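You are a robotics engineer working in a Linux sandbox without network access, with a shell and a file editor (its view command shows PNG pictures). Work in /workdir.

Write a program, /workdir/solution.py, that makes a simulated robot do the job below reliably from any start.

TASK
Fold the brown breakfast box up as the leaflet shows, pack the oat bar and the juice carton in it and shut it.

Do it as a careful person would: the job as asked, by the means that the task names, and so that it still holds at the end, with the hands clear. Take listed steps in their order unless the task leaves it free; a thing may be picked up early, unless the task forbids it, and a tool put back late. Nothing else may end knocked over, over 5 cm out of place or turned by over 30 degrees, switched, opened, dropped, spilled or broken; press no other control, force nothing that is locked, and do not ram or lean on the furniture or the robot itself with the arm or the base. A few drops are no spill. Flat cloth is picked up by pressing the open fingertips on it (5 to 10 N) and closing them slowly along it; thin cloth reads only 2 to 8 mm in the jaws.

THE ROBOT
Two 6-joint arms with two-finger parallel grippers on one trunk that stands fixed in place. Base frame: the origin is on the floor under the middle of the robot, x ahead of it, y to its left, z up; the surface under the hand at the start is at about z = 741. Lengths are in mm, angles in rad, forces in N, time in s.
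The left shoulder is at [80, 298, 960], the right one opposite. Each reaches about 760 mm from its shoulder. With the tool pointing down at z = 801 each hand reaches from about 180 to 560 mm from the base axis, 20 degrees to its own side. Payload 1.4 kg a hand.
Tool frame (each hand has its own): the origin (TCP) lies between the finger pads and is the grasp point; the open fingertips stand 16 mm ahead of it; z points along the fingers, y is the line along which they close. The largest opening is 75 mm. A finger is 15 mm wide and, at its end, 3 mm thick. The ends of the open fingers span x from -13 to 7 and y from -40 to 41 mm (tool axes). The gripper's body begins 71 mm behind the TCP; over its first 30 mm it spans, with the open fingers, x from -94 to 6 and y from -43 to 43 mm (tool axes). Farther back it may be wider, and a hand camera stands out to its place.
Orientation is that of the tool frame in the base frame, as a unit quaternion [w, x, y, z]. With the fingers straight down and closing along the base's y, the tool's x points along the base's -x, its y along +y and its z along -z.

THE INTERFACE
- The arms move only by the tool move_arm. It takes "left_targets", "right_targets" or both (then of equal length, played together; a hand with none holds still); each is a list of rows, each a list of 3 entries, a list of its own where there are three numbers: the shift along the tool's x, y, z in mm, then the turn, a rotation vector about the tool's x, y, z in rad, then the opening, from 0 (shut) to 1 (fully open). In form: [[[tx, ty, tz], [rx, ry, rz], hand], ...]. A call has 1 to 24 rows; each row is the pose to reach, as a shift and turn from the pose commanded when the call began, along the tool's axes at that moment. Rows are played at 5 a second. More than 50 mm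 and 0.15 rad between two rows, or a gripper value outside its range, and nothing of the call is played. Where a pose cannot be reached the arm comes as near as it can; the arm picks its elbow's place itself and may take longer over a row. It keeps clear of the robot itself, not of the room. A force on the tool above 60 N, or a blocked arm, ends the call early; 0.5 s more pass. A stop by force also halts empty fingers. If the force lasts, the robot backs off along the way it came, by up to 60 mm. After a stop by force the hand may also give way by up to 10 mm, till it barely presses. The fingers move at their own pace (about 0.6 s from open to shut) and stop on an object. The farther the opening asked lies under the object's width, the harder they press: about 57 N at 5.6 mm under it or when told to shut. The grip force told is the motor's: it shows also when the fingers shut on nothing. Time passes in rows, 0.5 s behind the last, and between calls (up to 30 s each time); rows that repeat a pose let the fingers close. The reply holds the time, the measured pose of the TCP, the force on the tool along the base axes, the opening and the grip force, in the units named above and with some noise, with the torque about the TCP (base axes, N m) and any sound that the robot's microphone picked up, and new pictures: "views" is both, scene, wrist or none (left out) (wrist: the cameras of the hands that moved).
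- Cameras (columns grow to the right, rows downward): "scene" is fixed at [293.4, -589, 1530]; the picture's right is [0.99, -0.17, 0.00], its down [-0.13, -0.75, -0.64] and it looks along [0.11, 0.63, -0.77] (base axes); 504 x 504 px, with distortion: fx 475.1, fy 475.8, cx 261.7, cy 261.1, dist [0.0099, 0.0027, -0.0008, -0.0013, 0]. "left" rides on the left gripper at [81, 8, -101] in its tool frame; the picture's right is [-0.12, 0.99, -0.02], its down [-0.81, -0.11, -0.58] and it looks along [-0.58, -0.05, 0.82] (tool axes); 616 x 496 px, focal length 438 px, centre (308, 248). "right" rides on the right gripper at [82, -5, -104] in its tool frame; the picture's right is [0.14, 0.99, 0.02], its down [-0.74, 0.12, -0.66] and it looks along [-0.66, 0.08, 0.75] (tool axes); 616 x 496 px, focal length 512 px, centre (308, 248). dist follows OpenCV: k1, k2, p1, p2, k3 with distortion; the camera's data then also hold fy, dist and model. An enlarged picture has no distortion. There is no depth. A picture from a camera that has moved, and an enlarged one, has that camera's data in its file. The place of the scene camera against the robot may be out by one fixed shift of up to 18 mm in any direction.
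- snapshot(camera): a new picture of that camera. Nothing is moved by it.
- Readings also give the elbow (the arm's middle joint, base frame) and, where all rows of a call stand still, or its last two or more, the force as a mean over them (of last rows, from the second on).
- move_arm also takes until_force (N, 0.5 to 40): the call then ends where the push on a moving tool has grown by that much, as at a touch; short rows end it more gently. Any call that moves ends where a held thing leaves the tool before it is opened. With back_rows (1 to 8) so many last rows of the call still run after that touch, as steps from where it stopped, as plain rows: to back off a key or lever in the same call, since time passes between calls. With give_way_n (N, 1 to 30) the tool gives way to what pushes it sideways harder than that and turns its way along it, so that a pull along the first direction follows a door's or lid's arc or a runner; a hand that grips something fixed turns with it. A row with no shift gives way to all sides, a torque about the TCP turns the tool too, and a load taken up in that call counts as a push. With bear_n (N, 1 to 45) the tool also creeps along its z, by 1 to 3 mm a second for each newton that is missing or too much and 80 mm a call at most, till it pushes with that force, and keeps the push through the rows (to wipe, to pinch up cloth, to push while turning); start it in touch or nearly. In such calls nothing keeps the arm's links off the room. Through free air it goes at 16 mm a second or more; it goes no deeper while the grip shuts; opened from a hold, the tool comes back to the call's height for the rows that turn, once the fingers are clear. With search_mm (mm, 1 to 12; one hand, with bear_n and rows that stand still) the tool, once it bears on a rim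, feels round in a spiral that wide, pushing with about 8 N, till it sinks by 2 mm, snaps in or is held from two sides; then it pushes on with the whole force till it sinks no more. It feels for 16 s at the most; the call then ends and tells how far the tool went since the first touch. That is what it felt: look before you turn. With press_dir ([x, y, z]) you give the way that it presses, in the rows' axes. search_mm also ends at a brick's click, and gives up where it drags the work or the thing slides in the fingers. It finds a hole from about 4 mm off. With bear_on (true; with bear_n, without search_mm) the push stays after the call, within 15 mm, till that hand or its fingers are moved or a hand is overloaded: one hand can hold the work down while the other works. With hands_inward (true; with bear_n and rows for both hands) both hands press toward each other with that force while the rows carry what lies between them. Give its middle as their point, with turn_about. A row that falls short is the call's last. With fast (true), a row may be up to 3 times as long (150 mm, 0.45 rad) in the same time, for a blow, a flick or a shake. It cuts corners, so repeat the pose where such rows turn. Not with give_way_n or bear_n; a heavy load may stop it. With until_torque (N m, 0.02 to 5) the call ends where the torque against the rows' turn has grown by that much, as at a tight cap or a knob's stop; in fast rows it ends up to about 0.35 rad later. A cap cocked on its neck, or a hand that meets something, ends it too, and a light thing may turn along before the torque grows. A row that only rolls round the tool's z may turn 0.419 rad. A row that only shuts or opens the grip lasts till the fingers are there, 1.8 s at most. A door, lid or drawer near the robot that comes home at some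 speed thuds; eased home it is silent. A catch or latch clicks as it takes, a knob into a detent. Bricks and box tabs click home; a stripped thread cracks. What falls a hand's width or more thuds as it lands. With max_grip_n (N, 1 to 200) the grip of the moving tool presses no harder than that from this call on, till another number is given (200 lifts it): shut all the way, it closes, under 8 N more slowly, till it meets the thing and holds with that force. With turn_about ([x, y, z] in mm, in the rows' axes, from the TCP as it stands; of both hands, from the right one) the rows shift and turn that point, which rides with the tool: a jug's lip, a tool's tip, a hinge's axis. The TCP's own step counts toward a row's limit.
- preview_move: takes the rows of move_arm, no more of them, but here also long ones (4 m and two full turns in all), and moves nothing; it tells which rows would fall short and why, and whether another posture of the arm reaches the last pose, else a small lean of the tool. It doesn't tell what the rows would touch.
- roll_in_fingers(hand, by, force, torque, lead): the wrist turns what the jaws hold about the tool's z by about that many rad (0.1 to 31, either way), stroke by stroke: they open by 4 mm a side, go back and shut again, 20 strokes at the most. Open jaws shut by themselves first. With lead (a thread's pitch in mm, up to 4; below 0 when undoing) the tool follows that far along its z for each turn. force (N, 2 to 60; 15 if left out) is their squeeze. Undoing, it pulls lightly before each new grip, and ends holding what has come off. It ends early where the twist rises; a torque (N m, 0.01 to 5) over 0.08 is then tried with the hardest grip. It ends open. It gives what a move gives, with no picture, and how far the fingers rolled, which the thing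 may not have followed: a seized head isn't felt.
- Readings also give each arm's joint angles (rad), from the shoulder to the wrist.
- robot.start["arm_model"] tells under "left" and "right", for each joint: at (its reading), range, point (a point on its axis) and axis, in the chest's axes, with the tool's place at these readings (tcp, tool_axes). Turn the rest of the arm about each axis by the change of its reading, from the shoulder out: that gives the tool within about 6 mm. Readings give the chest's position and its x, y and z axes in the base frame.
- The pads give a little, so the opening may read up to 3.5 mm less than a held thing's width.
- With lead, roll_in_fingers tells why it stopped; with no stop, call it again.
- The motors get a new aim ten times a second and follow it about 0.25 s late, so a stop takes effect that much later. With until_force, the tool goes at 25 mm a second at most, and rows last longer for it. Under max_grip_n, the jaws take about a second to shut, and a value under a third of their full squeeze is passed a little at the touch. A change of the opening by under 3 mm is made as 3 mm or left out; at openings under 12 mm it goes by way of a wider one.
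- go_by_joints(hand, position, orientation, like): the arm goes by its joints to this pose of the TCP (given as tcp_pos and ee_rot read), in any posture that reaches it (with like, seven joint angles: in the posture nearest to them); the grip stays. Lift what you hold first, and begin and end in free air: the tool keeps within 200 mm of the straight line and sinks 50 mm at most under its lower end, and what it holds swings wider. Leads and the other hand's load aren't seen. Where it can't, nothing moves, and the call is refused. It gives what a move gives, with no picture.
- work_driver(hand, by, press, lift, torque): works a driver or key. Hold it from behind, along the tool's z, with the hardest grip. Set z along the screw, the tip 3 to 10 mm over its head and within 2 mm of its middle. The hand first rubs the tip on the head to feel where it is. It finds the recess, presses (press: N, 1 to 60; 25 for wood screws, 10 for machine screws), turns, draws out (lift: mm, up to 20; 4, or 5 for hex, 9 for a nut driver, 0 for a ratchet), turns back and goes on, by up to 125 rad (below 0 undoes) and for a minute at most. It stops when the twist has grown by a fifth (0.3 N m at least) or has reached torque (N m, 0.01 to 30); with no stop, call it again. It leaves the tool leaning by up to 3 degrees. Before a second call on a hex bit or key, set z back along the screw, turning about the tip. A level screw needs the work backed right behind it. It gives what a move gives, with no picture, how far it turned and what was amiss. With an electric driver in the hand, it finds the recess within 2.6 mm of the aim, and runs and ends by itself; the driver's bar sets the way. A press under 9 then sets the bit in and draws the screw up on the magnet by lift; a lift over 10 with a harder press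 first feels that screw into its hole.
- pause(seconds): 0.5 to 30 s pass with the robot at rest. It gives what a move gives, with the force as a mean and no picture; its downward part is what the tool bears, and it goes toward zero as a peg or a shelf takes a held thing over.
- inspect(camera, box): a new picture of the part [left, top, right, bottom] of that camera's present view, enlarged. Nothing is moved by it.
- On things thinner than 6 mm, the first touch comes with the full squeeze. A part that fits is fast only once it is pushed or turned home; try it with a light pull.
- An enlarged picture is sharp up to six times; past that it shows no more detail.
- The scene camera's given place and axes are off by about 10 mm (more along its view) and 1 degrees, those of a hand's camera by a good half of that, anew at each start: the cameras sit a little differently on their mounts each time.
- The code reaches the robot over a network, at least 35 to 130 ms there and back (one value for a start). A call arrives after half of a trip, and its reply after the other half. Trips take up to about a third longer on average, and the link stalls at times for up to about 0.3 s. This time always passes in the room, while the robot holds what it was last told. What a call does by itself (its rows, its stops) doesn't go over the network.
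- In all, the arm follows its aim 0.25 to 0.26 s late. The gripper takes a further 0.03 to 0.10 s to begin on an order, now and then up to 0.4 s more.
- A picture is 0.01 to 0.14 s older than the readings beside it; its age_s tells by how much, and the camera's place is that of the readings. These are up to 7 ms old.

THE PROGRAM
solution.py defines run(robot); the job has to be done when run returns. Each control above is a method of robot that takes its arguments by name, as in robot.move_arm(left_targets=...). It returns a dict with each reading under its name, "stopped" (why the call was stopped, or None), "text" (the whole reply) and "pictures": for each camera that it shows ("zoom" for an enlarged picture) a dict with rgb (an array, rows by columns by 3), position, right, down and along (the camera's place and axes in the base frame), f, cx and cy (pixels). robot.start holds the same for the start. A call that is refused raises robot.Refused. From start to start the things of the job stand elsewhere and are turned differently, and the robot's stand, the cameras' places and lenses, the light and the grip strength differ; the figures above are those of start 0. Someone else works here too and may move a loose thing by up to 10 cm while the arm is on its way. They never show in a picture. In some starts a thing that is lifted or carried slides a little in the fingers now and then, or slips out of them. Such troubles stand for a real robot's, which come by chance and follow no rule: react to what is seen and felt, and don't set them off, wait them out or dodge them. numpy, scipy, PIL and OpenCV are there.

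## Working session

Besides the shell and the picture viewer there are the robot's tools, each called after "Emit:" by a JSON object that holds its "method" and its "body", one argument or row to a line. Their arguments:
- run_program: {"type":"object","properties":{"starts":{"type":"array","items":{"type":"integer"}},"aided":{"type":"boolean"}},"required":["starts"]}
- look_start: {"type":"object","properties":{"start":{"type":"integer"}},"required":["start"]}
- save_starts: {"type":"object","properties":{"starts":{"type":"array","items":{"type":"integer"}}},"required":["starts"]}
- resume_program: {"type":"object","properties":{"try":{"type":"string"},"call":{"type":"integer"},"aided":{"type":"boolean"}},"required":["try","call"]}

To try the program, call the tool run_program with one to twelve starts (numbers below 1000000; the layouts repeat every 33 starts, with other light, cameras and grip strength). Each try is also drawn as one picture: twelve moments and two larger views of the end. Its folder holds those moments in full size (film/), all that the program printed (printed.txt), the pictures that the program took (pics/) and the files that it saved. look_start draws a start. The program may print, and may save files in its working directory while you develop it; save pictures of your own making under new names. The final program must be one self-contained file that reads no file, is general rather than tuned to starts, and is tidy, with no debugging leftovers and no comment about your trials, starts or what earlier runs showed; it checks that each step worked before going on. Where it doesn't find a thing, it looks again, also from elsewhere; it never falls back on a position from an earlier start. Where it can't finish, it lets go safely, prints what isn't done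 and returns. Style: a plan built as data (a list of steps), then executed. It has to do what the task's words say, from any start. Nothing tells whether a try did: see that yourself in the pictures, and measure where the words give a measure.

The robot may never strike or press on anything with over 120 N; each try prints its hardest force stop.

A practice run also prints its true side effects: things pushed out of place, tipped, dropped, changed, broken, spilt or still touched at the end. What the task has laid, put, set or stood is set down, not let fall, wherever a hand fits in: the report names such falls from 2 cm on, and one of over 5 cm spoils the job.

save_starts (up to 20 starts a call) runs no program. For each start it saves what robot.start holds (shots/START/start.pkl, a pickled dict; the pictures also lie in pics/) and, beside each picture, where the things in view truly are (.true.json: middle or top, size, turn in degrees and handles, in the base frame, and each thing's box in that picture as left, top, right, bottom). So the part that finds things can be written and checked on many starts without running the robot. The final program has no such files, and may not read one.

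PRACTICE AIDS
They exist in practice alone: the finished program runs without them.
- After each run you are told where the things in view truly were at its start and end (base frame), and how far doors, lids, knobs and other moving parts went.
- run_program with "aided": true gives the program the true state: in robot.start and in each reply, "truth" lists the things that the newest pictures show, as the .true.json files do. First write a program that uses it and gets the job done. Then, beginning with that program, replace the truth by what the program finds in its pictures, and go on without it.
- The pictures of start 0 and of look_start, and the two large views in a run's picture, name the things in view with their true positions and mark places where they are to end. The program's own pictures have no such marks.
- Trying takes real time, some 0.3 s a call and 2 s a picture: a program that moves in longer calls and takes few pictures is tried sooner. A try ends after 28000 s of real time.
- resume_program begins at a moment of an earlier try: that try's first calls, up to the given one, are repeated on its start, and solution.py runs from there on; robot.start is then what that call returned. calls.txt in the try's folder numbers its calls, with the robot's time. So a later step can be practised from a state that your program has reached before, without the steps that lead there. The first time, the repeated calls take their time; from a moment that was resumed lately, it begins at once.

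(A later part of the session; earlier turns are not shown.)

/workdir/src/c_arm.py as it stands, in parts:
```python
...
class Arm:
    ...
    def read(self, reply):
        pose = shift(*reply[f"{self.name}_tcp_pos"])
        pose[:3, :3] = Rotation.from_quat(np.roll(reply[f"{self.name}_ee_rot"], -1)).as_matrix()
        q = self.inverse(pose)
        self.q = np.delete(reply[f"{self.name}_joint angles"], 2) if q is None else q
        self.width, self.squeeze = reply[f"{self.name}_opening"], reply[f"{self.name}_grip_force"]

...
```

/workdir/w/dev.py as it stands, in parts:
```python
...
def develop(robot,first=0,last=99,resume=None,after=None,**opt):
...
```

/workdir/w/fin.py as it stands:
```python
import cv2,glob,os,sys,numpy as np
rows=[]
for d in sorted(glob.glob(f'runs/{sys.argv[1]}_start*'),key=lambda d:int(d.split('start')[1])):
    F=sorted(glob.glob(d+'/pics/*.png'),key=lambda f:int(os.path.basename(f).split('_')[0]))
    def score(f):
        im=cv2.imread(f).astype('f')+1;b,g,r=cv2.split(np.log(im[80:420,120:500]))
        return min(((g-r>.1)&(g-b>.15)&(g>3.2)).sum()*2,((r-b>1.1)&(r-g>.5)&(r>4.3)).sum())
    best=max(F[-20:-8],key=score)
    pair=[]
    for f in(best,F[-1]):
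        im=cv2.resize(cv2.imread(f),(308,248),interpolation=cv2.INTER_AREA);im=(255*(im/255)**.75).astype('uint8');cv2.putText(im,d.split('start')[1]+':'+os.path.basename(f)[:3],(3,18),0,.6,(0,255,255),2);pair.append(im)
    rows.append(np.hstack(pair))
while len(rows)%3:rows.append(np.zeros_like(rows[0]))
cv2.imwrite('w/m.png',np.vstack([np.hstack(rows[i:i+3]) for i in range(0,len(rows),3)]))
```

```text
truly, at the start (base frame, mm): brown breakfast box middle [393.0, 104.0, 743.0], turned -89.0 degrees; oat bar middle [391.0, -240.0, 751.0], turned -13.0 degrees; brown breakfast box inside top [397.0, 104.0, 745.0], turned -89.0 degrees; juice carton middle [257.0, 445.0, 756.0], turned 154.0 degrees; brown breakfast box right front ear middle [297.0, -33.0, 743.0], turned to -0.0 degrees (shut 90.0, open 0.0); brown breakfast box left wall top middle [390.0, 284.0, 743.0], turned to 0.0 degrees (shut 90.0, open 0.0); brown breakfast box left outer wall middle [390.0, 247.0, 743.0], turned to 0.0 degrees (shut 90.0, open 0.0); brown breakfast box left inner wall middle [389.0, 322.0, 743.0], turned to 0.0 degrees (shut 90.0, open 0.0); brown breakfast box left front ear middle [291.0, 236.0, 743.0], turned to -0.0 degrees (shut 90.0, open 0.0); brown breakfast box right outer wall middle [396.0, -39.0, 743.0], turned to 0.0 degrees (shut 90.0, open 0.0); brown breakfast box front wall middle [293.0, 102.0, 743.0], turned to 0.0 degrees (shut 90.0, open 0.0); brown breakfast box right wall top middle [397.0, -77.0, 743.0], turned to 0.0 degrees (shut 90.0, open 0.0); brown breakfast box left back ear middle [490.0, 241.0, 743.0], turned to 0.0 degrees (shut 90.0, open 0.0); brown breakfast box right inner wall middle [398.0, -114.0, 743.0], turned to 0.0 degrees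 (shut 90.0, open 0.0); brown breakfast box back wall middle [495.0, 106.0, 743.0], turned to -0.0 degrees (shut 90.0, open 0.0); brown breakfast box right back ear middle [496.0, -29.0, 743.0], turned to 0.0 degrees (shut 90.0, open 0.0)
truly, at the end (base frame, mm): brown breakfast box left wall top middle [426.0, 114.0, 813.0], turned to 84.3 degrees (shut 90.0, open 0.0); brown breakfast box left outer wall middle [426.0, 117.0, 778.0], turned to 89.6 degrees (shut 90.0, open 0.0); brown breakfast box left inner wall middle [427.0, 110.0, 779.0], turned to 95.1 degrees (shut 90.0, open 0.0); brown breakfast box left lid wing middle [427.0, 106.0, 784.0], turned to 89.1 degrees (shut 90.0, open 0.0); brown breakfast box right wall top middle [444.0, -96.0, 813.0], turned to 87.0 degrees (shut 90.0, open 0.0); brown breakfast box right outer wall middle [445.0, -99.0, 778.0], turned to 89.6 degrees (shut 90.0, open 0.0); brown breakfast box right inner wall middle [444.0, -92.0, 779.0], turned to 92.4 degrees (shut 90.0, open 0.0); brown breakfast box lid middle [436.0, 9.0, 810.0], turned to 91.1 degrees (shut 90.0, open 0.0); brown breakfast box front wall middle [369.0, 3.0, 778.0], turned to 89.4 degrees (shut 90.0, open 0.0); brown breakfast box tuck flap middle [372.0, 3.0, 777.0], turned to 88.5 degrees (shut 90.0, open 0.0)
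truly, parts that move: brown breakfast box right front ear turns from 90 (shut) to 0 (open) degrees: -0 at the start, -39.7 to 140.7 on the way, 89.6 at the end; brown breakfast box left wall top turns from 90 (shut) to 0 (open) degrees: 0 at the start, 0 to 99.4 on the way, 84.3 at the end; brown breakfast box left outer wall turns from 90 (shut) to 0 (open) degrees: 0 at the start, -1.1 to 90.4 on the way, 89.6 at the end; brown breakfast box left inner wall turns from 90 (shut) to 0 (open) degrees: 0 at the start, 0 to 111.1 on the way, 95.1 at the end; brown breakfast box left front ear turns from 90 (shut) to 0 (open) degrees: -0 at the start, -39.3 to 146.1 on the way, 89.6 at the end; brown breakfast box right outer wall turns from 90 (shut) to 0 (open) degrees: 0 at the start, -0.3 to 90.4 on the way, 89.6 at the end; brown breakfast box front wall turns from 90 (shut) to 0 (open) degrees: 0 at the start, -1.3 to 152 on the way, 89.4 at the end; brown breakfast box right wall top turns from 90 (shut) to 0 (open) degrees: 0 at the start, 0 to 98.4 on the way, 87 at the end
The box is folded, packed and shut.

start 146: the program ran to its end; ended at 1370 s after 593 calls; force stops 0; side effects: none; picture: runs/198_start146/film.png
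truly, at the start (base frame, mm): brown breakfast box middle [395.0, -9.0, 735.0], turned -78.0 degrees; oat bar middle [488.0, 352.0, 742.0], turned 100.0 degrees; brown breakfast box inside top [399.0, -8.0, 736.0], turned -78.0 degrees; juice carton middle [348.0, -344.0, 749.0], turned -83.0 degrees; brown breakfast box right front ear middle [325.0, -162.0, 735.0], turned to -0.0 degrees (shut 90.0, open 0.0); brown breakfast box left wall top middle [358.0, 168.0, 735.0], turned to 0.0 degrees (shut 90.0, open 0.0); brown breakfast box left front ear middle [270.0, 102.0, 735.0], turned to -0.0 degrees (shut 90.0, open 0.0); brown breakfast box right outer wall middle [425.0, -149.0, 735.0], turned to 0.0 degrees (shut 90.0, open 0.0); brown breakfast box left outer wall middle [366.0, 131.0, 735.0], turned to 0.0 degrees (shut 90.0, open 0.0); brown breakfast box left inner wall middle [350.0, 204.0, 735.0], turned to 0.0 degrees (shut 90.0, open 0.0); brown breakfast box front wall middle [297.0, -30.0, 735.0], turned to 0.0 degrees (shut 90.0, open 0.0); brown breakfast box right wall top middle [432.0, -186.0, 735.0], turned to 0.0 degrees (shut 90.0, open 0.0); brown breakfast box right inner wall middle [440.0, -223.0, 735.0], turned to 0.0 degrees (shut 90.0, open 0.0); brown breakfast box left back ear middle [465.0, 144.0, 735.0], turned to 0.0 degrees (shut 90.0, open 0.0); brown breakfast box right back ear middle [521.0, -121.0, 735.0], turned to 0.0 degrees (shut 90.0, open 0.0); brown breakfast box back wall middle [494.0, 12.0, 735.0], turned to -0.0 degrees (shut 90.0, open 0.0)
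truly, at the end (base frame, mm): brown breakfast box left wall top middle [444.0, 110.0, 804.0], turned to 87.2 degrees (shut 90.0, open 0.0); brown breakfast box left front ear middle [407.0, 107.0, 768.0], turned to 89.6 degrees (shut 90.0, open 0.0); brown breakfast box left outer wall middle [443.0, 113.0, 769.0], turned to 89.6 degrees (shut 90.0, open 0.0); brown breakfast box right wall top middle [462.0, -99.0, 804.0], turned to 81.0 degrees (shut 90.0, open 0.0); brown breakfast box left inner wall middle [444.0, 106.0, 770.0], turned to 92.2 degrees (shut 90.0, open 0.0); brown breakfast box left lid wing middle [445.0, 102.0, 775.0], turned to 89.1 degrees (shut 90.0, open 0.0); brown breakfast box right outer wall middle [463.0, -103.0, 769.0], turned to 89.7 degrees (shut 90.0, open 0.0); brown breakfast box right inner wall middle [462.0, -96.0, 771.0], turned to 98.3 degrees (shut 90.0, open 0.0); brown breakfast box right lid wing middle [462.0, -92.0, 775.0], turned to 89.2 degrees (shut 90.0, open 0.0); brown breakfast box lid middle [453.0, 5.0, 801.0], turned to 91.1 degrees (shut 90.0, open 0.0); brown breakfast box front wall middle [386.0, -1.0, 769.0], turned to 89.4 degrees (shut 90.0, open 0.0); brown breakfast box tuck flap middle [389.0, 0.0, 768.0], turned to 88.6 degrees (shut 90.0, open 0.0)
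truly, parts that move: brown breakfast box right front ear turns from 90 (shut) to 0 (open) degrees: -0 at the start, -51.4 to 139.7 on the way, 89.6 at the end; brown breakfast box left wall top turns from 90 (shut) to 0 (open) degrees: 0 at the start, 0 to 99.5 on the way, 87.2 at the end; brown breakfast box left front ear turns from 90 (shut) to 0 (open) degrees: -0 at the start, -51.5 to 144.8 on the way, 89.6 at the end; brown breakfast box right outer wall turns from 90 (shut) to 0 (open) degrees: 0 at the start, -0.2 to 90.4 on the way, 89.7 at the end; brown breakfast box left outer wall turns from 90 (shut) to 0 (open) degrees: 0 at the start, -1.2 to 90.4 on the way, 89.6 at the end; brown breakfast box left inner wall turns from 90 (shut) to 0 (open) degrees: 0 at the start, 0 to 111 on the way, 92.2 at the end; brown breakfast box front wall turns from 90 (shut) to 0 (open) degrees: 0 at the start, -1.2 to 155.3 on the way, 89.4 at the end; brown breakfast box right wall top turns from 90 (shut) to 0 (open) degrees: 0 at the start, 0 to 92.5 on the way, 81 at the end
The box is folded, packed and shut.

start 147: the program ran to its end; ended at 1352 s after 598 calls; force stops 0; side effects: none; picture: runs/198_start147/film.png
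truly, at the start (base frame, mm): brown breakfast box middle [437.0, 48.0, 746.0], turned -135.0 degrees; oat bar middle [627.0, 366.0, 754.0], turned 53.0 degrees; brown breakfast box inside top [440.0, 45.0, 747.0], turned -135.0 degrees; juice carton middle [343.0, -207.0, 761.0], turned 122.0 degrees; brown breakfast box right inner wall middle [282.0, -105.0, 746.0], turned to 0.0 degrees (shut 90.0, open 0.0); brown breakfast box right lid wing middle [491.0, -182.0, 746.0], turned to 0.0 degrees (shut 90.0, open 0.0); brown breakfast box right back ear middle [411.0, -118.0, 746.0], turned to 0.0 degrees (shut 90.0, open 0.0); brown breakfast box left front ear middle [464.0, 213.0, 746.0], turned to -0.0 degrees (shut 90.0, open 0.0)
truly, at the end (base frame, mm): brown breakfast box left wall top middle [432.0, 124.0, 815.0], turned to 85.2 degrees (shut 90.0, open 0.0); brown breakfast box left front ear middle [395.0, 121.0, 780.0], turned to 89.6 degrees (shut 90.0, open 0.0); brown breakfast box left outer wall middle [432.0, 127.0, 781.0], turned to 89.6 degrees (shut 90.0, open 0.0); brown breakfast box left inner wall middle [432.0, 120.0, 782.0], turned to 94.2 degrees (shut 90.0, open 0.0); brown breakfast box left lid wing middle [433.0, 116.0, 787.0], turned to 89.1 degrees (shut 90.0, open 0.0); brown breakfast box right wall top middle [448.0, -86.0, 815.0], turned to 84.3 degrees (shut 90.0, open 0.0); brown breakfast box right outer wall middle [448.0, -89.0, 781.0], turned to 89.6 degrees (shut 90.0, open 0.0); brown breakfast box right inner wall middle [448.0, -82.0, 782.0], turned to 95.0 degrees (shut 90.0, open 0.0); brown breakfast box front wall middle [373.0, 14.0, 780.0], turned to 89.3 degrees (shut 90.0, open 0.0); brown breakfast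 box tuck flap middle [376.0, 14.0, 779.0], turned to 88.7 degrees (shut 90.0, open 0.0); brown breakfast box lid middle [440.0, 19.0, 813.0], turned to 91.0 degrees (shut 90.0, open 0.0)
truly, parts that move: brown breakfast box right inner wall turns from 90 (shut) to 0 (open) degrees: 0 at the start, 0 to 111.5 on the way, 95 at the end; brown breakfast box right lid wing turns from 90 (shut) to 0 (open) degrees: 0 at the start, 0 to 92.8 on the way, 89.1 at the end; brown breakfast box right back ear turns from 90 (shut) to 0 (open) degrees: 0 at the start, 0 to 139.4 on the way, 89.6 at the end; brown breakfast box left front ear turns from 90 (shut) to 0 (open) degrees: -0 at the start, -29.6 to 146.5 on the way, 89.6 at the end; brown breakfast box front wall turns from 90 (shut) to 0 (open) degrees: 0 at the start, 0 to 149.4 on the way, 89.3 at the end; brown breakfast box left outer wall turns from 90 (shut) to 0 (open) degrees: 0 at the start, -1.1 to 90.4 on the way, 89.6 at the end; brown breakfast box left wall top turns from 90 (shut) to 0 (open) degrees: 0 at the start, 0 to 99.4 on the way, 85.2 at the end; brown breakfast box left inner wall turns from 90 (shut) to 0 (open) degrees: 0 at the start, 0 to 111.2 on the way, 94.2 at the end
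The box is folded, packed and shut.

start 148: the program ran to its end; ended at 1313 s after 595 calls; force stops 0; side effects: none; picture: runs/198_start148/film.png
truly, at the start (base frame, mm): brown breakfast box middle [339.0, -93.0, 733.0], turned -90.0 degrees; oat bar middle [369.0, 262.0, 740.0], turned -113.0 degrees; brown breakfast box inside top [343.0, -93.0, 734.0], turned -90.0 degrees; juice carton middle [493.0, -380.0, 747.0], turned 143.0 degrees; brown breakfast box left wall top middle [338.0, 88.0, 733.0], turned to 0.0 degrees (shut 90.0, open 0.0); brown breakfast box left outer wall middle [338.0, 50.0, 733.0], turned to 0.0 degrees (shut 90.0, open 0.0); brown breakfast box left inner wall middle [337.0, 125.0, 733.0], turned to 0.0 degrees (shut 90.0, open 0.0); brown breakfast box left front ear middle [238.0, 41.0, 733.0], turned to -0.0 degrees (shut 90.0, open 0.0); brown breakfast box left back ear middle [438.0, 43.0, 733.0], turned to 0.0 degrees (shut 90.0, open 0.0); brown breakfast box front wall middle [238.0, -94.0, 733.0], turned to 0.0 degrees (shut 90.0, open 0.0); brown breakfast box back wall middle [440.0, -92.0, 733.0], turned to -0.0 degrees (shut 90.0, open 0.0); brown breakfast box left lid wing middle [540.0, 31.0, 733.0], turned to 0.0 degrees (shut 90.0, open 0.0); brown breakfast box right inner wall middle [341.0, -311.0, 733.0], turned to 0.0 degrees (shut 90.0, open 0.0); brown breakfast box lid middle [540.0, -92.0, 733.0], turned to -0.0 degrees (shut 90.0, open 0.0); brown breakfast box right wall top middle [341.0, -274.0, 733.0], turned to 0.0 degrees (shut 90.0, open 0.0); brown breakfast box right outer wall middle [340.0, -236.0, 733.0], turned to 0.0 degrees (shut 90.0, open 0.0)
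truly, at the end (base frame, mm): brown breakfast box left wall top middle [426.0, 116.0, 802.0], turned to 86.2 degrees (shut 90.0, open 0.0); brown breakfast box left outer wall middle [425.0, 119.0, 767.0], turned to 89.6 degrees (shut 90.0, open 0.0); brown breakfast box left inner wall middle [426.0, 112.0, 768.0], turned to 93.2 degrees (shut 90.0, open 0.0); brown breakfast box left lid wing middle [427.0, 108.0, 773.0], turned to 89.1 degrees (shut 90.0, open 0.0); brown breakfast box right wall top middle [444.0, -93.0, 802.0], turned to 87.4 degrees (shut 90.0, open 0.0); brown breakfast box right outer wall middle [444.0, -97.0, 767.0], turned to 89.6 degrees (shut 90.0, open 0.0); brown breakfast box right inner wall middle [443.0, -90.0, 768.0], turned to 92.0 degrees (shut 90.0, open 0.0); brown breakfast box lid middle [435.0, 11.0, 799.0], turned to 91.0 degrees (shut 90.0, open 0.0); brown breakfast box front wall middle [368.0, 6.0, 767.0], turned to 89.3 degrees (shut 90.0, open 0.0); brown breakfast box tuck flap middle [371.0, 6.0, 766.0], turned to 88.6 degrees (shut 90.0, open 0.0)
truly, parts that move: brown breakfast box left wall top turns from 90 (shut) to 0 (open) degrees: 0 at the start, 0 to 99.6 on the way, 86.2 at the end; brown breakfast box left outer wall turns from 90 (shut) to 0 (open) degrees: 0 at the start, -1 to 90.3 on the way, 89.6 at the end; brown breakfast box left inner wall turns from 90 (shut) to 0 (open) degrees: 0 at the start, 0 to 111.4 on the way, 93.2 at the end; brown breakfast box left front ear turns from 90 (shut) to 0 (open) degrees: -0 at the start, -57.6 to 147.2 on the way, 89.6 at the end; brown breakfast box left back ear turns from 90 (shut) to 0 (open) degrees: 0 at the start, -1.8 to 146.1 on the way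, 89.6 at the end; brown breakfast box front wall turns from 90 (shut) to 0 (open) degrees: 0 at the start, -1 to 157.1 on the way, 89.3 at the end; brown breakfast box back wall turns from 90 (shut) to 0 (open) degrees: -0 at the start, -0 to 96.1 on the way, 91 at the end; brown breakfast box left lid wing turns from 90 (shut) to 0 (open) degrees: 0 at the start, 0 to 92.9 on the way, 89.1 at the end
The box is folded, packed and shut.
```

```bash
cd /workdir && python w/fin.py 198 && cp w/m.png w/fin198.png && w/pv 198_136:-24: ; cat src/k_lid.py; grep -n snapshot runs/198_start136/calls.txt | tail -24 | cut -c1-60 | tr '\n' ';'
```

```text
# ----------------------------------------------------------------------------------- the lid

WINGS = {side: f"{name} wing" for side, name in NAMES.items()}
LOW_WRIST = 35   # a hand on a wing comes in under the flap with its wrist this low,
HIGH_WRIST = 47  # and lowers the lid with it this high, which keeps its camera off the table


def fold_flap(job):
    """Pinches the tuck flap on the upright lid and bends it forward."""
    def grip(flap, out=0):
        upright = shift(30, 66.5, 240) @ aim(0, 0, 50) @ shift(z=-out)
        return swung("flap", angles["back wall"], angles["lid"], flap) @ inv(swung("flap", 90)) @ upright

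    angles = job.box.angles
    hold_side_wall(job, -1, 450, 110, -115, packed=True)
    job.look(1, (60, 66, 170), {"lid": 3, "flap": 4}, ways=[(0, 0, 45)])
    job.reach(1, grip(angles["flap"], 70), 50)
    job.go(1, grip(angles["flap"]))
    job.pinch(1)
    job.go(1, *map(grip, np.linspace(angles["flap"], 92, 7)), speed=80)
    job.let_crease_set(3)
    job.go(1, *map(grip, (75, 60, 45)), speed=80)
    job.let_go(1)
    angles["flap"] = 42
    job.look(1, (60, 50, 170), {"lid": 3, "flap": 10}, ways=[(0, 0, 45)])
    if angles["flap"] < 25:
        raise Trouble("the flap is not folded")


def fold_wings(job):
    """Both hands fold the wings and lower the lid till they are between the side walls; one then presses it on."""
    def grip(side, lid, wing, out=0, wrist=HIGH_WRIST):
        fold = swung(WINGS[side], angles["back wall"], lid, wing)
        return fold @ mirrored(side, edge_grip(146, 214, wrist, wrist - 90)) @ shift(z=-out)

    def both(lid, wing, push=(0, 0), wrist=HIGH_WRIST):
        """Takes the lid and both wings from where they are to these angles."""
        stages = {side: np.linspace((angles["lid"], angles[name], push[0]), (lid, wing, push[1]), 5)
                  for side, name in WINGS.items()}
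        job.together({side: [At(grip(side, *stage[:2], 0, wrist), force=-stage[2] * Z) for stage in stages[side]]
                      for side in NAMES}, speed=70)
        angles.update({"lid": lid, **dict.fromkeys(WINGS.values(), wing)})

    def leaving(side):
        return [At(), At(opening=14), At(), At(), grip(side, 38, 88, 35), shift(45 * side, 0, 20) @ grip(side, 33, 75, 35)]

    def on_flap(lid, push=0, off=0):
        point = apply(swung("flap", angles["back wall"], lid, angles["flap"]), (35, 281, -2 - off))
        return At(shift(*point) @ aim(-60, -30, 35), 0, -push * Z)

    angles, (distance, angle) = job.box.angles, apart(job.box.pose, job.stand_at(430, 5, -90))
    if angles["lid"] < 15 and (distance > 45 or angle > 8):
        set_box_down(job)
    views = [view for side in NAMES for view in job.views_of(side, (70 * side, 66, 110), [(0, 0, 30)])]
    job.refit(views, dict.fromkeys(("lid", "flap", *WINGS.values()), 3))
    for side, name in WINGS.items():
        job.approach(side, grip(side, angles["lid"], angles[name], 70, LOW_WRIST), 40)
    job.together({side: [grip(side, angles["lid"], angles[name], 0, LOW_WRIST)] for side, name in WINGS.items()})
    job.pinch(*NAMES)
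    both(min(angles["lid"], 6), 50, wrist=LOW_WRIST)
    job.box.pose = job.stand_at(452, 10, -89)
    both(angles["lid"], 93, wrist=LOW_WRIST)
    job.together({side: [At(opening=9)] for side in NAMES}, dwell=2)
    job.together({side: [grip(side, angles["lid"], 93)] for side in NAMES}, dwell=2)
    job.pinch(*NAMES)
    both(34, 93, (2, 4.5))
    both(40, 91, (4.5, 5))
    job.check_pinch(*NAMES)
    angles.update({"lid": 38, **dict.fromkeys(WINGS.values(), 88)})
    job.together({1: leaving(1), -1: [At(force=-6 * Z)]}, speed=80)
    job.reach(1, on_flap(38, off=35).pose, 0)
    job.go(1, on_flap(38), speed=50)
    job.together({-1: leaving(-1), 1: [on_flap(42, 4)]}, speed=80)
    job.go(1, *[on_flap(lid, 3) for lid in (47, 51, 55)], speed=40)
    job.let_crease_set(8)
    job.go(1, on_flap(52, 1), on_flap(45), on_flap(40, off=30), speed=40)
    angles["lid"] = 42
    look_at_lid(job, dict.fromkeys(WINGS.values(), 10))
    if not wings_are_in(job):
        raise Trouble("the wings are not between the side walls")


def look_at_lid(job, creases=()):
    views = [view for side in NAMES for view in job.views_of(side, (20 * side, -10, 70))]
    return job.refit(views, {"lid": 10, "flap": 15, **dict(creases)})


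def wings_are_in(job):
    return job.box.angles["lid"] > 27 and min(job.box.angles[name] for name in WINGS.values()) > 45


def flap_is_in(job):
    _, y, z = apply(folded(job.box.angles)["flap"], (0, 328, 0))
    return job.box.angles["lid"] > 80 or y > -76 and z < 66


def lift_lid(job, angle):
    """Raises a lid whose flap has come down before the front wall, with a fingertip under its corner."""
    def under(lid, out=0):
        point = apply(swung("lid", angles["back wall"], lid), (80, 263, 22))
        return shift(*point) @ rz(-87 - heading(job.box.pose)) @ aim(190, 0, 70) @ shift(z=-out)

    angles = job.box.angles
    job.approach(1, under(angles["lid"], 60), 0)
    job.go(1, under(angles["lid"], 22), speed=50)
    job.rig.settle(job.arms[1])
    job.go(1, *map(under, np.linspace(angles["lid"], angle, 6)), under(angle + 2, 60), speed=40)
    angles["lid"] = angle + 4
    look_at_lid(job)


def tuck_flap(job):
    """One finger bends the flap under the half-shut lid; the other then takes the lid down with it.

    The left hand backs the box meanwhile.
    """
    def on_flap(lid, flap, push=0):
        point = apply(swung("flap", angles["back wall"], lid, flap), (10, np.interp(flap, (60, 118), (307, 300)), 0))
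        opening = np.interp(flap, (90, 120), (FULL, 56))
        return one_finger(point, rx(8) @ aim(0, 0, 27), -Y, opening, push * unit((10, 66.5, 70) - point))

    def on_lid(lid, tilt, opening, push, down):
        point = apply(swung("lid", angles["back wall"], lid), (10, 220, 0))
        return one_finger(point, rx(tilt) @ aim(0, 0, 27), Y, opening, push * Y - down * Z)

    def behind(y, out=0):
        return shift(10, y, 50) @ aim(190, 185, 61) @ shift(z=-out)

    def press(at):
        job.together({1: [at], -1: [At(force=-at.force * Y)]}, speed=50, dwell=1)
        for arm in job.arms.values():
            arm.insist()

    angles = job.box.angles
    if flap_is_in(job):
        return
    if not wings_are_in(job):
        fold_wings(job)
    angles.update(dict.fromkeys(WINGS.values(), 88))
    for angle in (44, 39):
        if angles["lid"] > 53:
            lift_lid(job, angle)
    if not 27 < angles["lid"] < 57:
        raise Trouble("the lid does not stand half shut")
    job.approach(-1, behind(96, 60), 0)
    job.go(-1, behind(96), behind(84), speed=50)
    job.look(1, (20, -10, 70), {"lid": 3, "flap": 3})
    lid, flap = angles["lid"], angles["flap"]
    job.approach(1, shift(0, -10, 35) @ on_flap(lid, flap).pose, FULL)
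    for bend in np.linspace(flap, 118, 8):
        sunk = np.interp(bend, (flap, flap + 15, 118), (lid, max(lid, 46), 46))
        press(on_flap(sunk, bend, min((bend - flap) / 10, 5)))
        if job.miss(1)[1] > 11:
            raise Trouble("the finger has slipped off the flap")
    for stage in ((49, 8, 45, 4, 4), (56, 15, 44, 2, 5.5), (63, 22, 44, 1, 6), (70, 27, 44, 1, 6.5), (71, 27, 44, 1, 6.5)):
        press(on_lid(*stage))
    for stage in ((72, 21, 52, 0, 6.5), (75, 10, 66, 0, 6.5), (83, 5, FULL, 0, 8), (90, 5, FULL, 0, 10)):
        press(on_lid(*stage))
    for arm in job.arms.values():
        arm.relax()
    job.together({1: [At(), shift(z=60) @ on_lid(90, 5, FULL, 0, 0).pose], -1: [behind(96), behind(96, 60)]}, speed=80)
    angles.update({"lid": 86, "flap": 93})
    look_at_lid(job)
    if not flap_is_in(job):
        raise Trouble("the flap is not in the box")


def press_lid(job):
    def on_lid(lid, push=0, off=0):
        point = apply(swung("lid", angles["back wall"], lid), (0, 250, -2.5 - off))
        return At(shift(*point) @ rx(15) @ aim(-90), 60, -push * Z)

    angles = job.box.angles
    tuck_flap(job)
    job.rest(-1)
    job.approach(1, on_lid(angles["lid"], off=30).pose, 60)
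    job.go(1, *map(on_lid, np.linspace(angles["lid"], 91, 4), (0, 2, 3, 4)), on_lid(91, 12), speed=35)
    job.let_crease_set(10)
    ajar = job.miss(1)[2] > 10
    job.go(1, on_lid(91), on_lid(91, off=60))
    angles.update({"lid": 90, "flap": 90})
    look_at_lid(job)
    if ajar or angles["lid"] <= 80:
        raise Trouble("the lid does not stay shut")


def set_box_down(job):
    hold_side_wall(job, -1, 410, 0, -90, packed=True)
    job.let_go(-1, 30, 90)
558:558 1228.7 s snapshot;560:560 1232.0 s snapshot;563:563 1240.3 s snapshot;565:565 1243.6 s snapshot;573:573 1277.8 s snapshot;575:575 1281.1 s snapshot;577:577 1284.3 s snapshot;579:579 1288.2 s snapshot;581:581 1298.2 s snapshot;583:583 1302.5 s snapshot;585:585 1307.2 s snapshot;587:587 1311.8 s snapshot;602:602 1344.5 s snapshot;604:604 1348.2 s snapshot;606:606 1351.8 s snapshot;608:608 1354.8 s snapshot;620:620 1383.2 s snapshot;622:622 1386.5 s snapshot;626:626 1393.4 s snapshot;628:628 1396.8 s snapshot;649:649 1449.5 s snapshot;651:651 1452.7 s snapshot;654:654 1460.6 s snapshot;656:656 1463.9 s snapshot;
```

View /workdir/w/m.png

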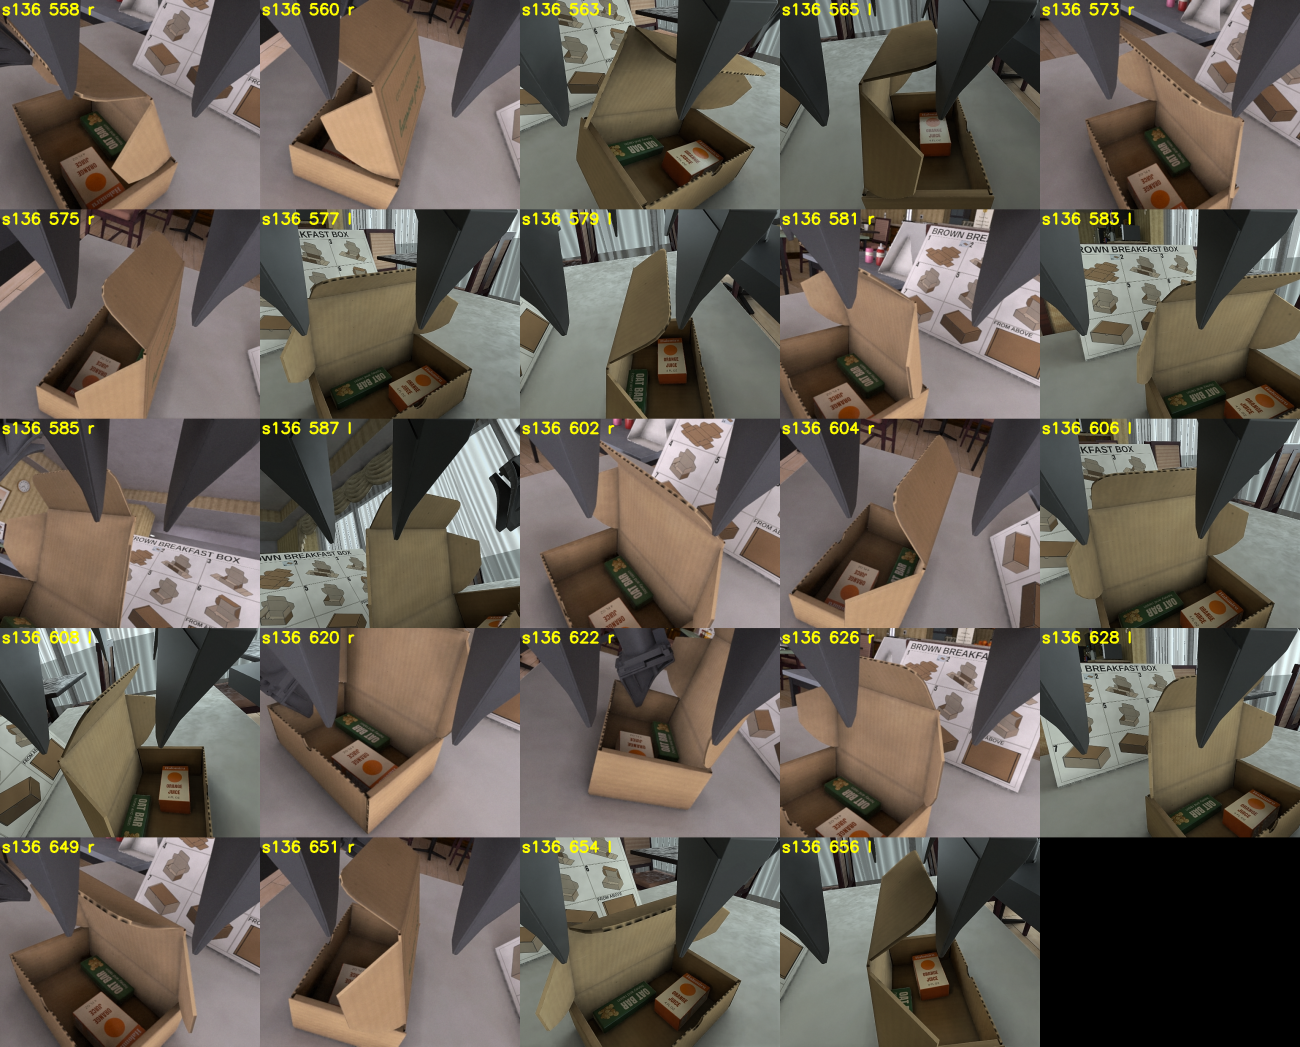

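View /workdir/w/fin198.png

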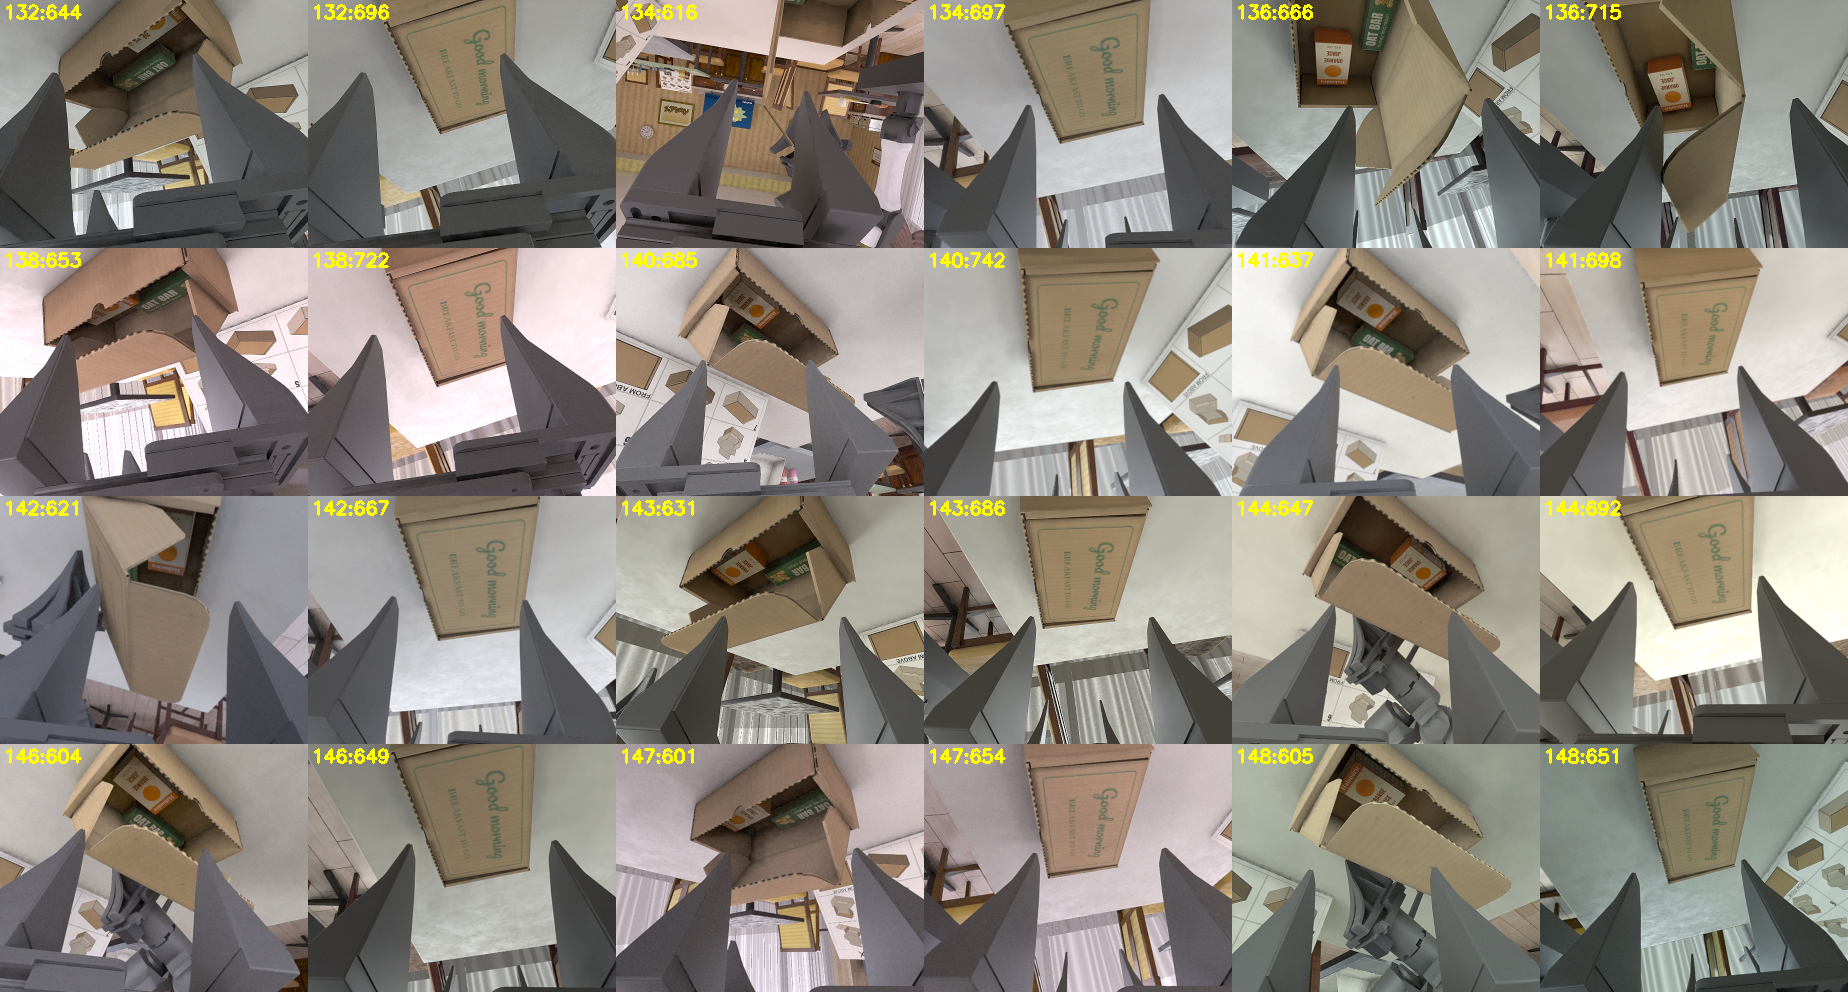

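View /workdir/w/leaflet.png

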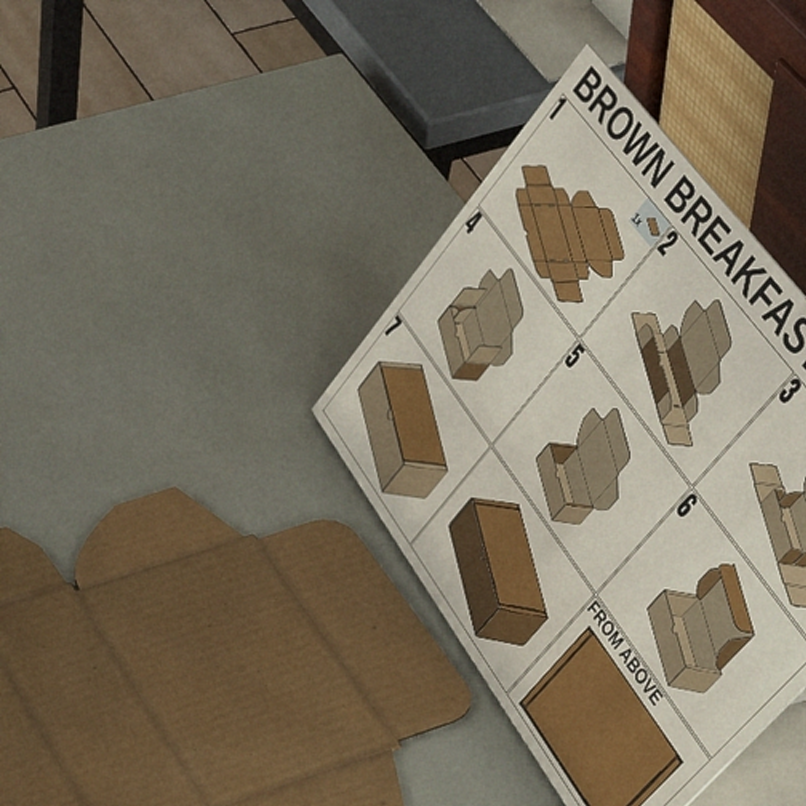

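```bash
cd /workdir && sed -n '515,560p' runs/198_start136/calls.txt | cut -c1-50 | tr '\n' ';'; echo; sed -n 30,166p src/c_arm.py; sed -n '150,200p' w/dev.py; grep -n "def edge_grip" -A8 src/*.py; cat > solution.py <<'EOF'
exec(open('/workdir/w/dev.py').read())
def run(robot):develop(robot,last=1)
EOF
```

```text
515 1132.5 s move_arm;516 1134.1 s move_arm;517 1137.3 s move_arm;518 1137.3 s snapshot;519 1142.1 s move_arm;520 1146.7 s move_arm;521 1148.9 s move_arm;522 1149.8 s move_arm;523 1150.8 s move_arm;524 1152.1 s move_arm;525 1152.9 s move_arm;526 1156.5 s move_arm;527 1156.5 s snapshot;528 1159.7 s move_arm;529 1159.8 s snapshot;530 1161.7 s move_arm;531 1163.5 s move_arm;532 1166.4 s move_arm;533 1166.5 s snapshot;534 1169.9 s move_arm;535 1169.9 s snapshot;536 1175.6 s move_arm;537 1175.6 s snapshot;538 1181.2 s move_arm;539 1181.2 s snapshot;540 1182.8 s move_arm;541 1184.5 s move_arm;542 1186.9 s move_arm;543 1190.1 s move_arm;544 1191.5 s move_arm;545 1192.8 s move_arm;546 1194.4 s move_arm;547 1196.8 s move_arm;548 1198.6 s move_arm;549 1201.8 s move_arm;550 1207.3 s move_arm;551 1208.8 s move_arm;552 1210.2 s move_arm;553 1213.6 s move_arm;554 1215.4 s move_arm;555 1223.9 s pause;556 1226.5 s move_arm;557 1228.7 s move_arm;558 1228.7 s snapshot;559 1231.9 s move_arm;560 1232.0 s snapshot;
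    float)


class Arm:
    """Kinematics of one arm, its calibration, and what it was last told."""

    def __init__(self, side, reply):
        self.side, self.name = side, NAMES[side]
        self.shoulder = np.array([60, -300 * side, 960.])
        self.joints = [(shift(*self.shoulder), 2, side, 0), (shift(20), 1, 1, 0), (shift(z=264), 1, 1, np.pi / 2),
                       (shift(245, 0, 60), 1, 1, np.pi / 2), (shift(z=-74), 0, -side, np.pi / 2),
                       (np.eye(4), 2, -side, 0)]
        self.set_errors(np.zeros(23))
        self.friction, self.sag = np.ones(6), np.zeros(6)
        self.read(reply)
        self.command, self.wanted = self.q.copy(), self.q.copy()
        self.motion, self.trim, self.wrench = np.zeros(6), np.zeros(6), np.zeros(6)
        self.goal, self.opening = self.tip(), FULL
        self.in_step = False
        self.berth = 0  # extra room to leave to the trunk

    def set_errors(self, errors):
        """Takes the errors of the shoulder's place, the camera's mount, the joints' zeros, flex and play."""
        self.errors = errors
        self.base = shift(*errors[3:6]) @ about(self.shoulder, turn((errors[:3] + (0, -16, 0)) / 1e3))
        self.mount = shift(*errors[9:12]) @ turn(errors[6:9] / 1e3)
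        self.zeros = errors[12:18] / 1e3
        self.flex = FLEX + np.r_[0, errors[[18, 19, 20, 20, 20]]] / 1e3
        self.play = PLAY + np.repeat(errors[21:], 3) / 1e3

    def read(self, reply):
        pose = shift(*reply[f"{self.name}_tcp_pos"])
        pose[:3, :3] = Rotation.from_quat(np.roll(reply[f"{self.name}_ee_rot"], -1)).as_matrix()
        q = self.inverse(pose)
        self.q = np.delete(reply[f"{self.name}_joint angles"], 2) if q is None else q
        self.width, self.squeeze = reply[f"{self.name}_opening"], reply[f"{self.name}_grip_force"]

    def frames(self, q):
        """The poses of the six links and the tool, for one set of joint angles or many."""
        pose, frames = np.eye(4), []
        for (offset, axis, sign, zero), angle in zip(self.joints, np.transpose(q)):
            pose = pose @ offset @ spin(axis, sign * (angle - zero))
            frames.append(pose)
        return np.stack(frames + [pose @ TOOL], -3)

    def tool(self, q):
        return self.frames(q)[-1]

    def inverse(self, tool):
        wrist = tool @ inv(TOOL)
        x, y, z = wrist[:3, 3] - self.shoulder
        bearing = np.arctan2(y, x)
        rest = spin(2, -bearing) @ wrist
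        pitch, roll = np.arctan2(rest[0, 2], rest[2, 2]), np.arctan2(rest[1, 0], rest[1, 1])
        out, up = np.hypot(x, y) - 20 + 74 * np.sin(pitch), z + 74 * np.cos(pitch)
        upper, fore = 264, np.hypot(245, 60)
        bend = (out ** 2 + up ** 2 - upper ** 2 - fore ** 2) / (2 * upper * fore)
        if abs(bend) > 1:
            return None
        lift = np.arctan2(out, up) - np.arctan2(fore * np.sqrt(1 - bend ** 2), upper + fore * bend)
        elbow = np.arccos(bend) + np.arctan2(60, 245)
        return np.array([self.side * bearing, lift, elbow, pitch + np.pi - lift - elbow,
                         np.pi / 2 + self.side * np.arcsin(np.clip(rest[1, 2], -1, 1)), -self.side * roll])

    def statics(self, q):
        """The torques of gravity on the joints, and the Jacobian (m, rad) of the fingertips."""
        frames = self.frames(q)
        axes = np.array([sign * frame[:3, axis] for (_, axis, sign, _), frame in zip(self.joints, frames)])
        origins, gravity = frames[:6, :3, 3], np.zeros(6)
        for link, centre, mass in MASSES:
            lever = apply(frames[link], centre) - origins
            gravity[:link + 1] += (9.81e-3 * mass * (lever[:, 0] * axes[:, 1] - lever[:, 1] * axes[:, 0]))[:link + 1]
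        return gravity, np.hstack([np.cross(axes, (frames[6] @ TIP)[:3, 3] - origins) / 1e3, axes]).T

    def true_joints(self, q, motion=0, wrench=np.zeros(6)):
        gravity, jacobian = self.statics(q)
        load = gravity - jacobian.T @ wrench
        return q + self.zeros + self.flex * load + self.play * np.clip(load / .25 - motion, -1, 1)

    def tip(self):
        """Where the middle between the fingertips truly is."""
        return self.base @ self.tool(self.true_joints(self.q, self.motion, self.wrench)) @ TIP

    def solve(self, tip, slack=0.):
        """The joint readings that put the fingertips at a pose, or None if it is out of reach.

        A wrist joint at its end may leave the hand's turn short by `slack` rad.
        """
        exact = self.inverse(inv(self.base) @ tip @ inv(TIP))
        if exact is None:
            return None
        exact = 2 * exact - self.true_joints(exact)
        q = exact.clip(LOWEST + .07, HIGHEST - .07)
        if (abs(q - exact) > np.repeat((0, slack), 3)).any():
            return None
        for _ in range(2 * int((q != exact).any())):
            lack = ((self.tool(exact) - self.tool(q)) @ TIP)[:3, 3]
            q[:3] += np.linalg.solve(self.statics(q)[1][:3, :3], lack / 1e3)
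        return q

    def order(self, q, wrench):
        """The command that brings the soft joints to q while the hand exerts a wrench."""
        self.motion = np.clip(self.motion + (q - self.wanted) / .002, -1, 1)
        self.wanted, self.wrench = q, wrench
        gravity, jacobian = self.statics(q)
        torque = jacobian.T @ wrench
        lead = self.motion * self.friction * (FRICTION + LOAD_FRICTION * abs(gravity - torque))
        lead += self.true_joints(q) - self.true_joints(q, self.motion, wrench)
        return np.clip(q + lead + (torque - self.sag * gravity) / STIFFNESS + self.trim, LOWEST + .04, HIGHEST - .04)

    def lack(self):
        """What the joints still lack of the posture that is wanted."""
        return self.true_joints(self.wanted) - self.true_joints(self.q, self.motion, self.wrench)

    def halt(self):
        """Drops what was wanted, so that the next move begins where the hand is."""
        self.wanted, self.goal, self.wrench, self.trim = self.q, self.tip(), np.zeros(6), np.zeros(6)

    def off_goal(self):
        return apart(self.tip(), self.goal)[0]

    def insist(self, share=.7):
        """Makes the next commands lead by more, where something holds the hand back."""
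        self.trim = np.clip(self.trim + share * self.lack(), -.12, .12)

    def relax(self):
        self.trim = np.zeros(6)

    def learn_lag(self, views):
        """Learns each joint's friction and sag from how far it lagged its command in some views."""
        lags = np.array([view.command - view.q for view in views])
        gravity = np.array([self.statics(view.q)[0] for view in views])
        rubs = np.array([view.motion for view in views]) * (FRICTION + LOAD_FRICTION * abs(gravity))
        for joint, noise in enumerate(FRICTION / 3):
            causes = np.c_[rubs[:, joint], -gravity[:, joint] / STIFFNESS[joint]] / noise
            rows, values = np.vstack([causes, np.diag([3, 25])]), np.r_[lags[:, joint] / noise, 3, 0]
            self.friction[joint], self.sag[joint] = np.linalg.lstsq(rows, values, rcond=None)[0]
Item.seen_in=seen_in;Dev.inside=0
def show(job,tag='',names=('bw','fw','low','liw','row','riw','rfe','lfe')):
    for s in NAMES:job.rig.call('snapshot',camera=NAMES[s])
    job.rig.call('snapshot',camera='scene')
    T=Dev.truth
    say(tag,'tilt',T.get('',{}).get('tilt'),*[f"{short(k)}={t.get('now')}/z{t['centre'][2]-job.level+Dev.W[2,3]:.0f}" for k,t in sorted(T.items()) if short(k) in names])
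def after_each(see,lo=1,hi=99):
    def f(job):
        tog=Job.together;c=[0]
        def g(s,*a,**k):
            tog(s,*a,**k);c[0]+=1
            if lo<=c[0]<=hi:see(s)
        Job.together=g
    return f
_approach=Job.approach
def approach(s,side,pose,opening):
    v=Job.view;got=[]
    def view(j,k):got.append(v(j,k));return got[-1]
    Job.view=view
    try:_approach(s,side,pose,opening)
    finally:
        Job.view=v
        if got:
            V=copy.deepcopy(got[0]);V.raw=(V.raw-.5).clip(0,255).astype('uint8');who=traceback.extract_stack()[-2].name
            dump((who,side,V,s.box,s.level),f'near{Dev.n:03}.pkl');say('   near',Dev.n,who,side,round((c:=Cover(got,s.level)).score(b:=c.search(s.box))-c.score(s.box)),round(apart(b.pose,s.box.pose)[0]))
Job.approach=approach
def tab(job,side):
    n=NAMES[side];job.rig.call('snapshot',camera=n);T=Dev.truth
    if not all(k in T for k in side_parts(side)[:3]):job.rig.call('snapshot',camera='scene');job.rig.call('snapshot',camera=NAMES[-side])
    A=[T.get(k,{}).get('now') for k in side_parts(side)[:3]]
    say('      tab',A,'' if None in A else apply(swung('right inner wall',*A),(253.3,35,1.5))[::2].round(1),'ears',[T.get(k,{}).get('now') for k in side_parts(side)[3:]],'fw/bw',[T.get(k,{}).get('now') for k in('front wall','back wall')],'g',job.arms[side].squeeze)
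def inbox(job,tag=''):
    for c in('left','scene','right'):job.rig.call('snapshot',camera=c)
    T=Dev.truth;B=true_box()
    say('    ',tag,'tilt',T.get('',{}).get('tilt'),*([] if B is None else [B[:3,3],round(heading(B),1)]+[f"{n[0]} {apply(inv(B),T[n]['centre'])}" for n in job.items if n in T]),*[f"{short(k)} z{T[k]['centre'][2]}" for k in('left wall top','right wall top','front wall','back wall') if k in T])
_seen_at=Item.seen_at
def seen_at(s,pose,view,*a):
    r=_seen_at(s,pose,view,*a);V=copy.deepcopy(view);V.raw=(V.raw-.5).clip(0,255).astype('uint8')
    dump((s,pose,V,Dev.truth.get(s.name),Dev.W,r),f'seen{Dev.n:03}.pkl');say('   seen_at',Dev.n,s.name,r)
    return r
Item.seen_at=seen_at
def where(robot,step,pattern='190_*'):
    C=[]
    for d in glob.glob(f'/workdir/runs/{pattern}'):
        m=re.search(r'== (\d+): %d '%step,open(d+'/log.txt').read())
        if m:C.append((abs(float(next(l for l in open(d+'/calls.txt') if l.split()[0]==m[1]).split()[1])-robot.start['time_s']),os.path.basename(d),int(m[1])))
    return min(C)[1:]
src/h_walls.py:11:def edge_grip(x, y, wrist, camera):
src/h_walls.py-12-    """A pinch on the flat blank, with the wrist and the camera toward two bearings at right angles."""
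src/h_walls.py-13-    return shift(x, y, THICK / 2) @ aim(camera, wrist, 90)
src/h_walls.py-14-
src/h_walls.py-15-
src/h_walls.py-16-def tilted(side, angle):
src/h_walls.py-17-    """Lifts one side of the box by turning it about the floor's other side."""
src/h_walls.py-18-    return about((-108 * side, 0, 0), ry(-angle * side))
src/h_walls.py-19-
```

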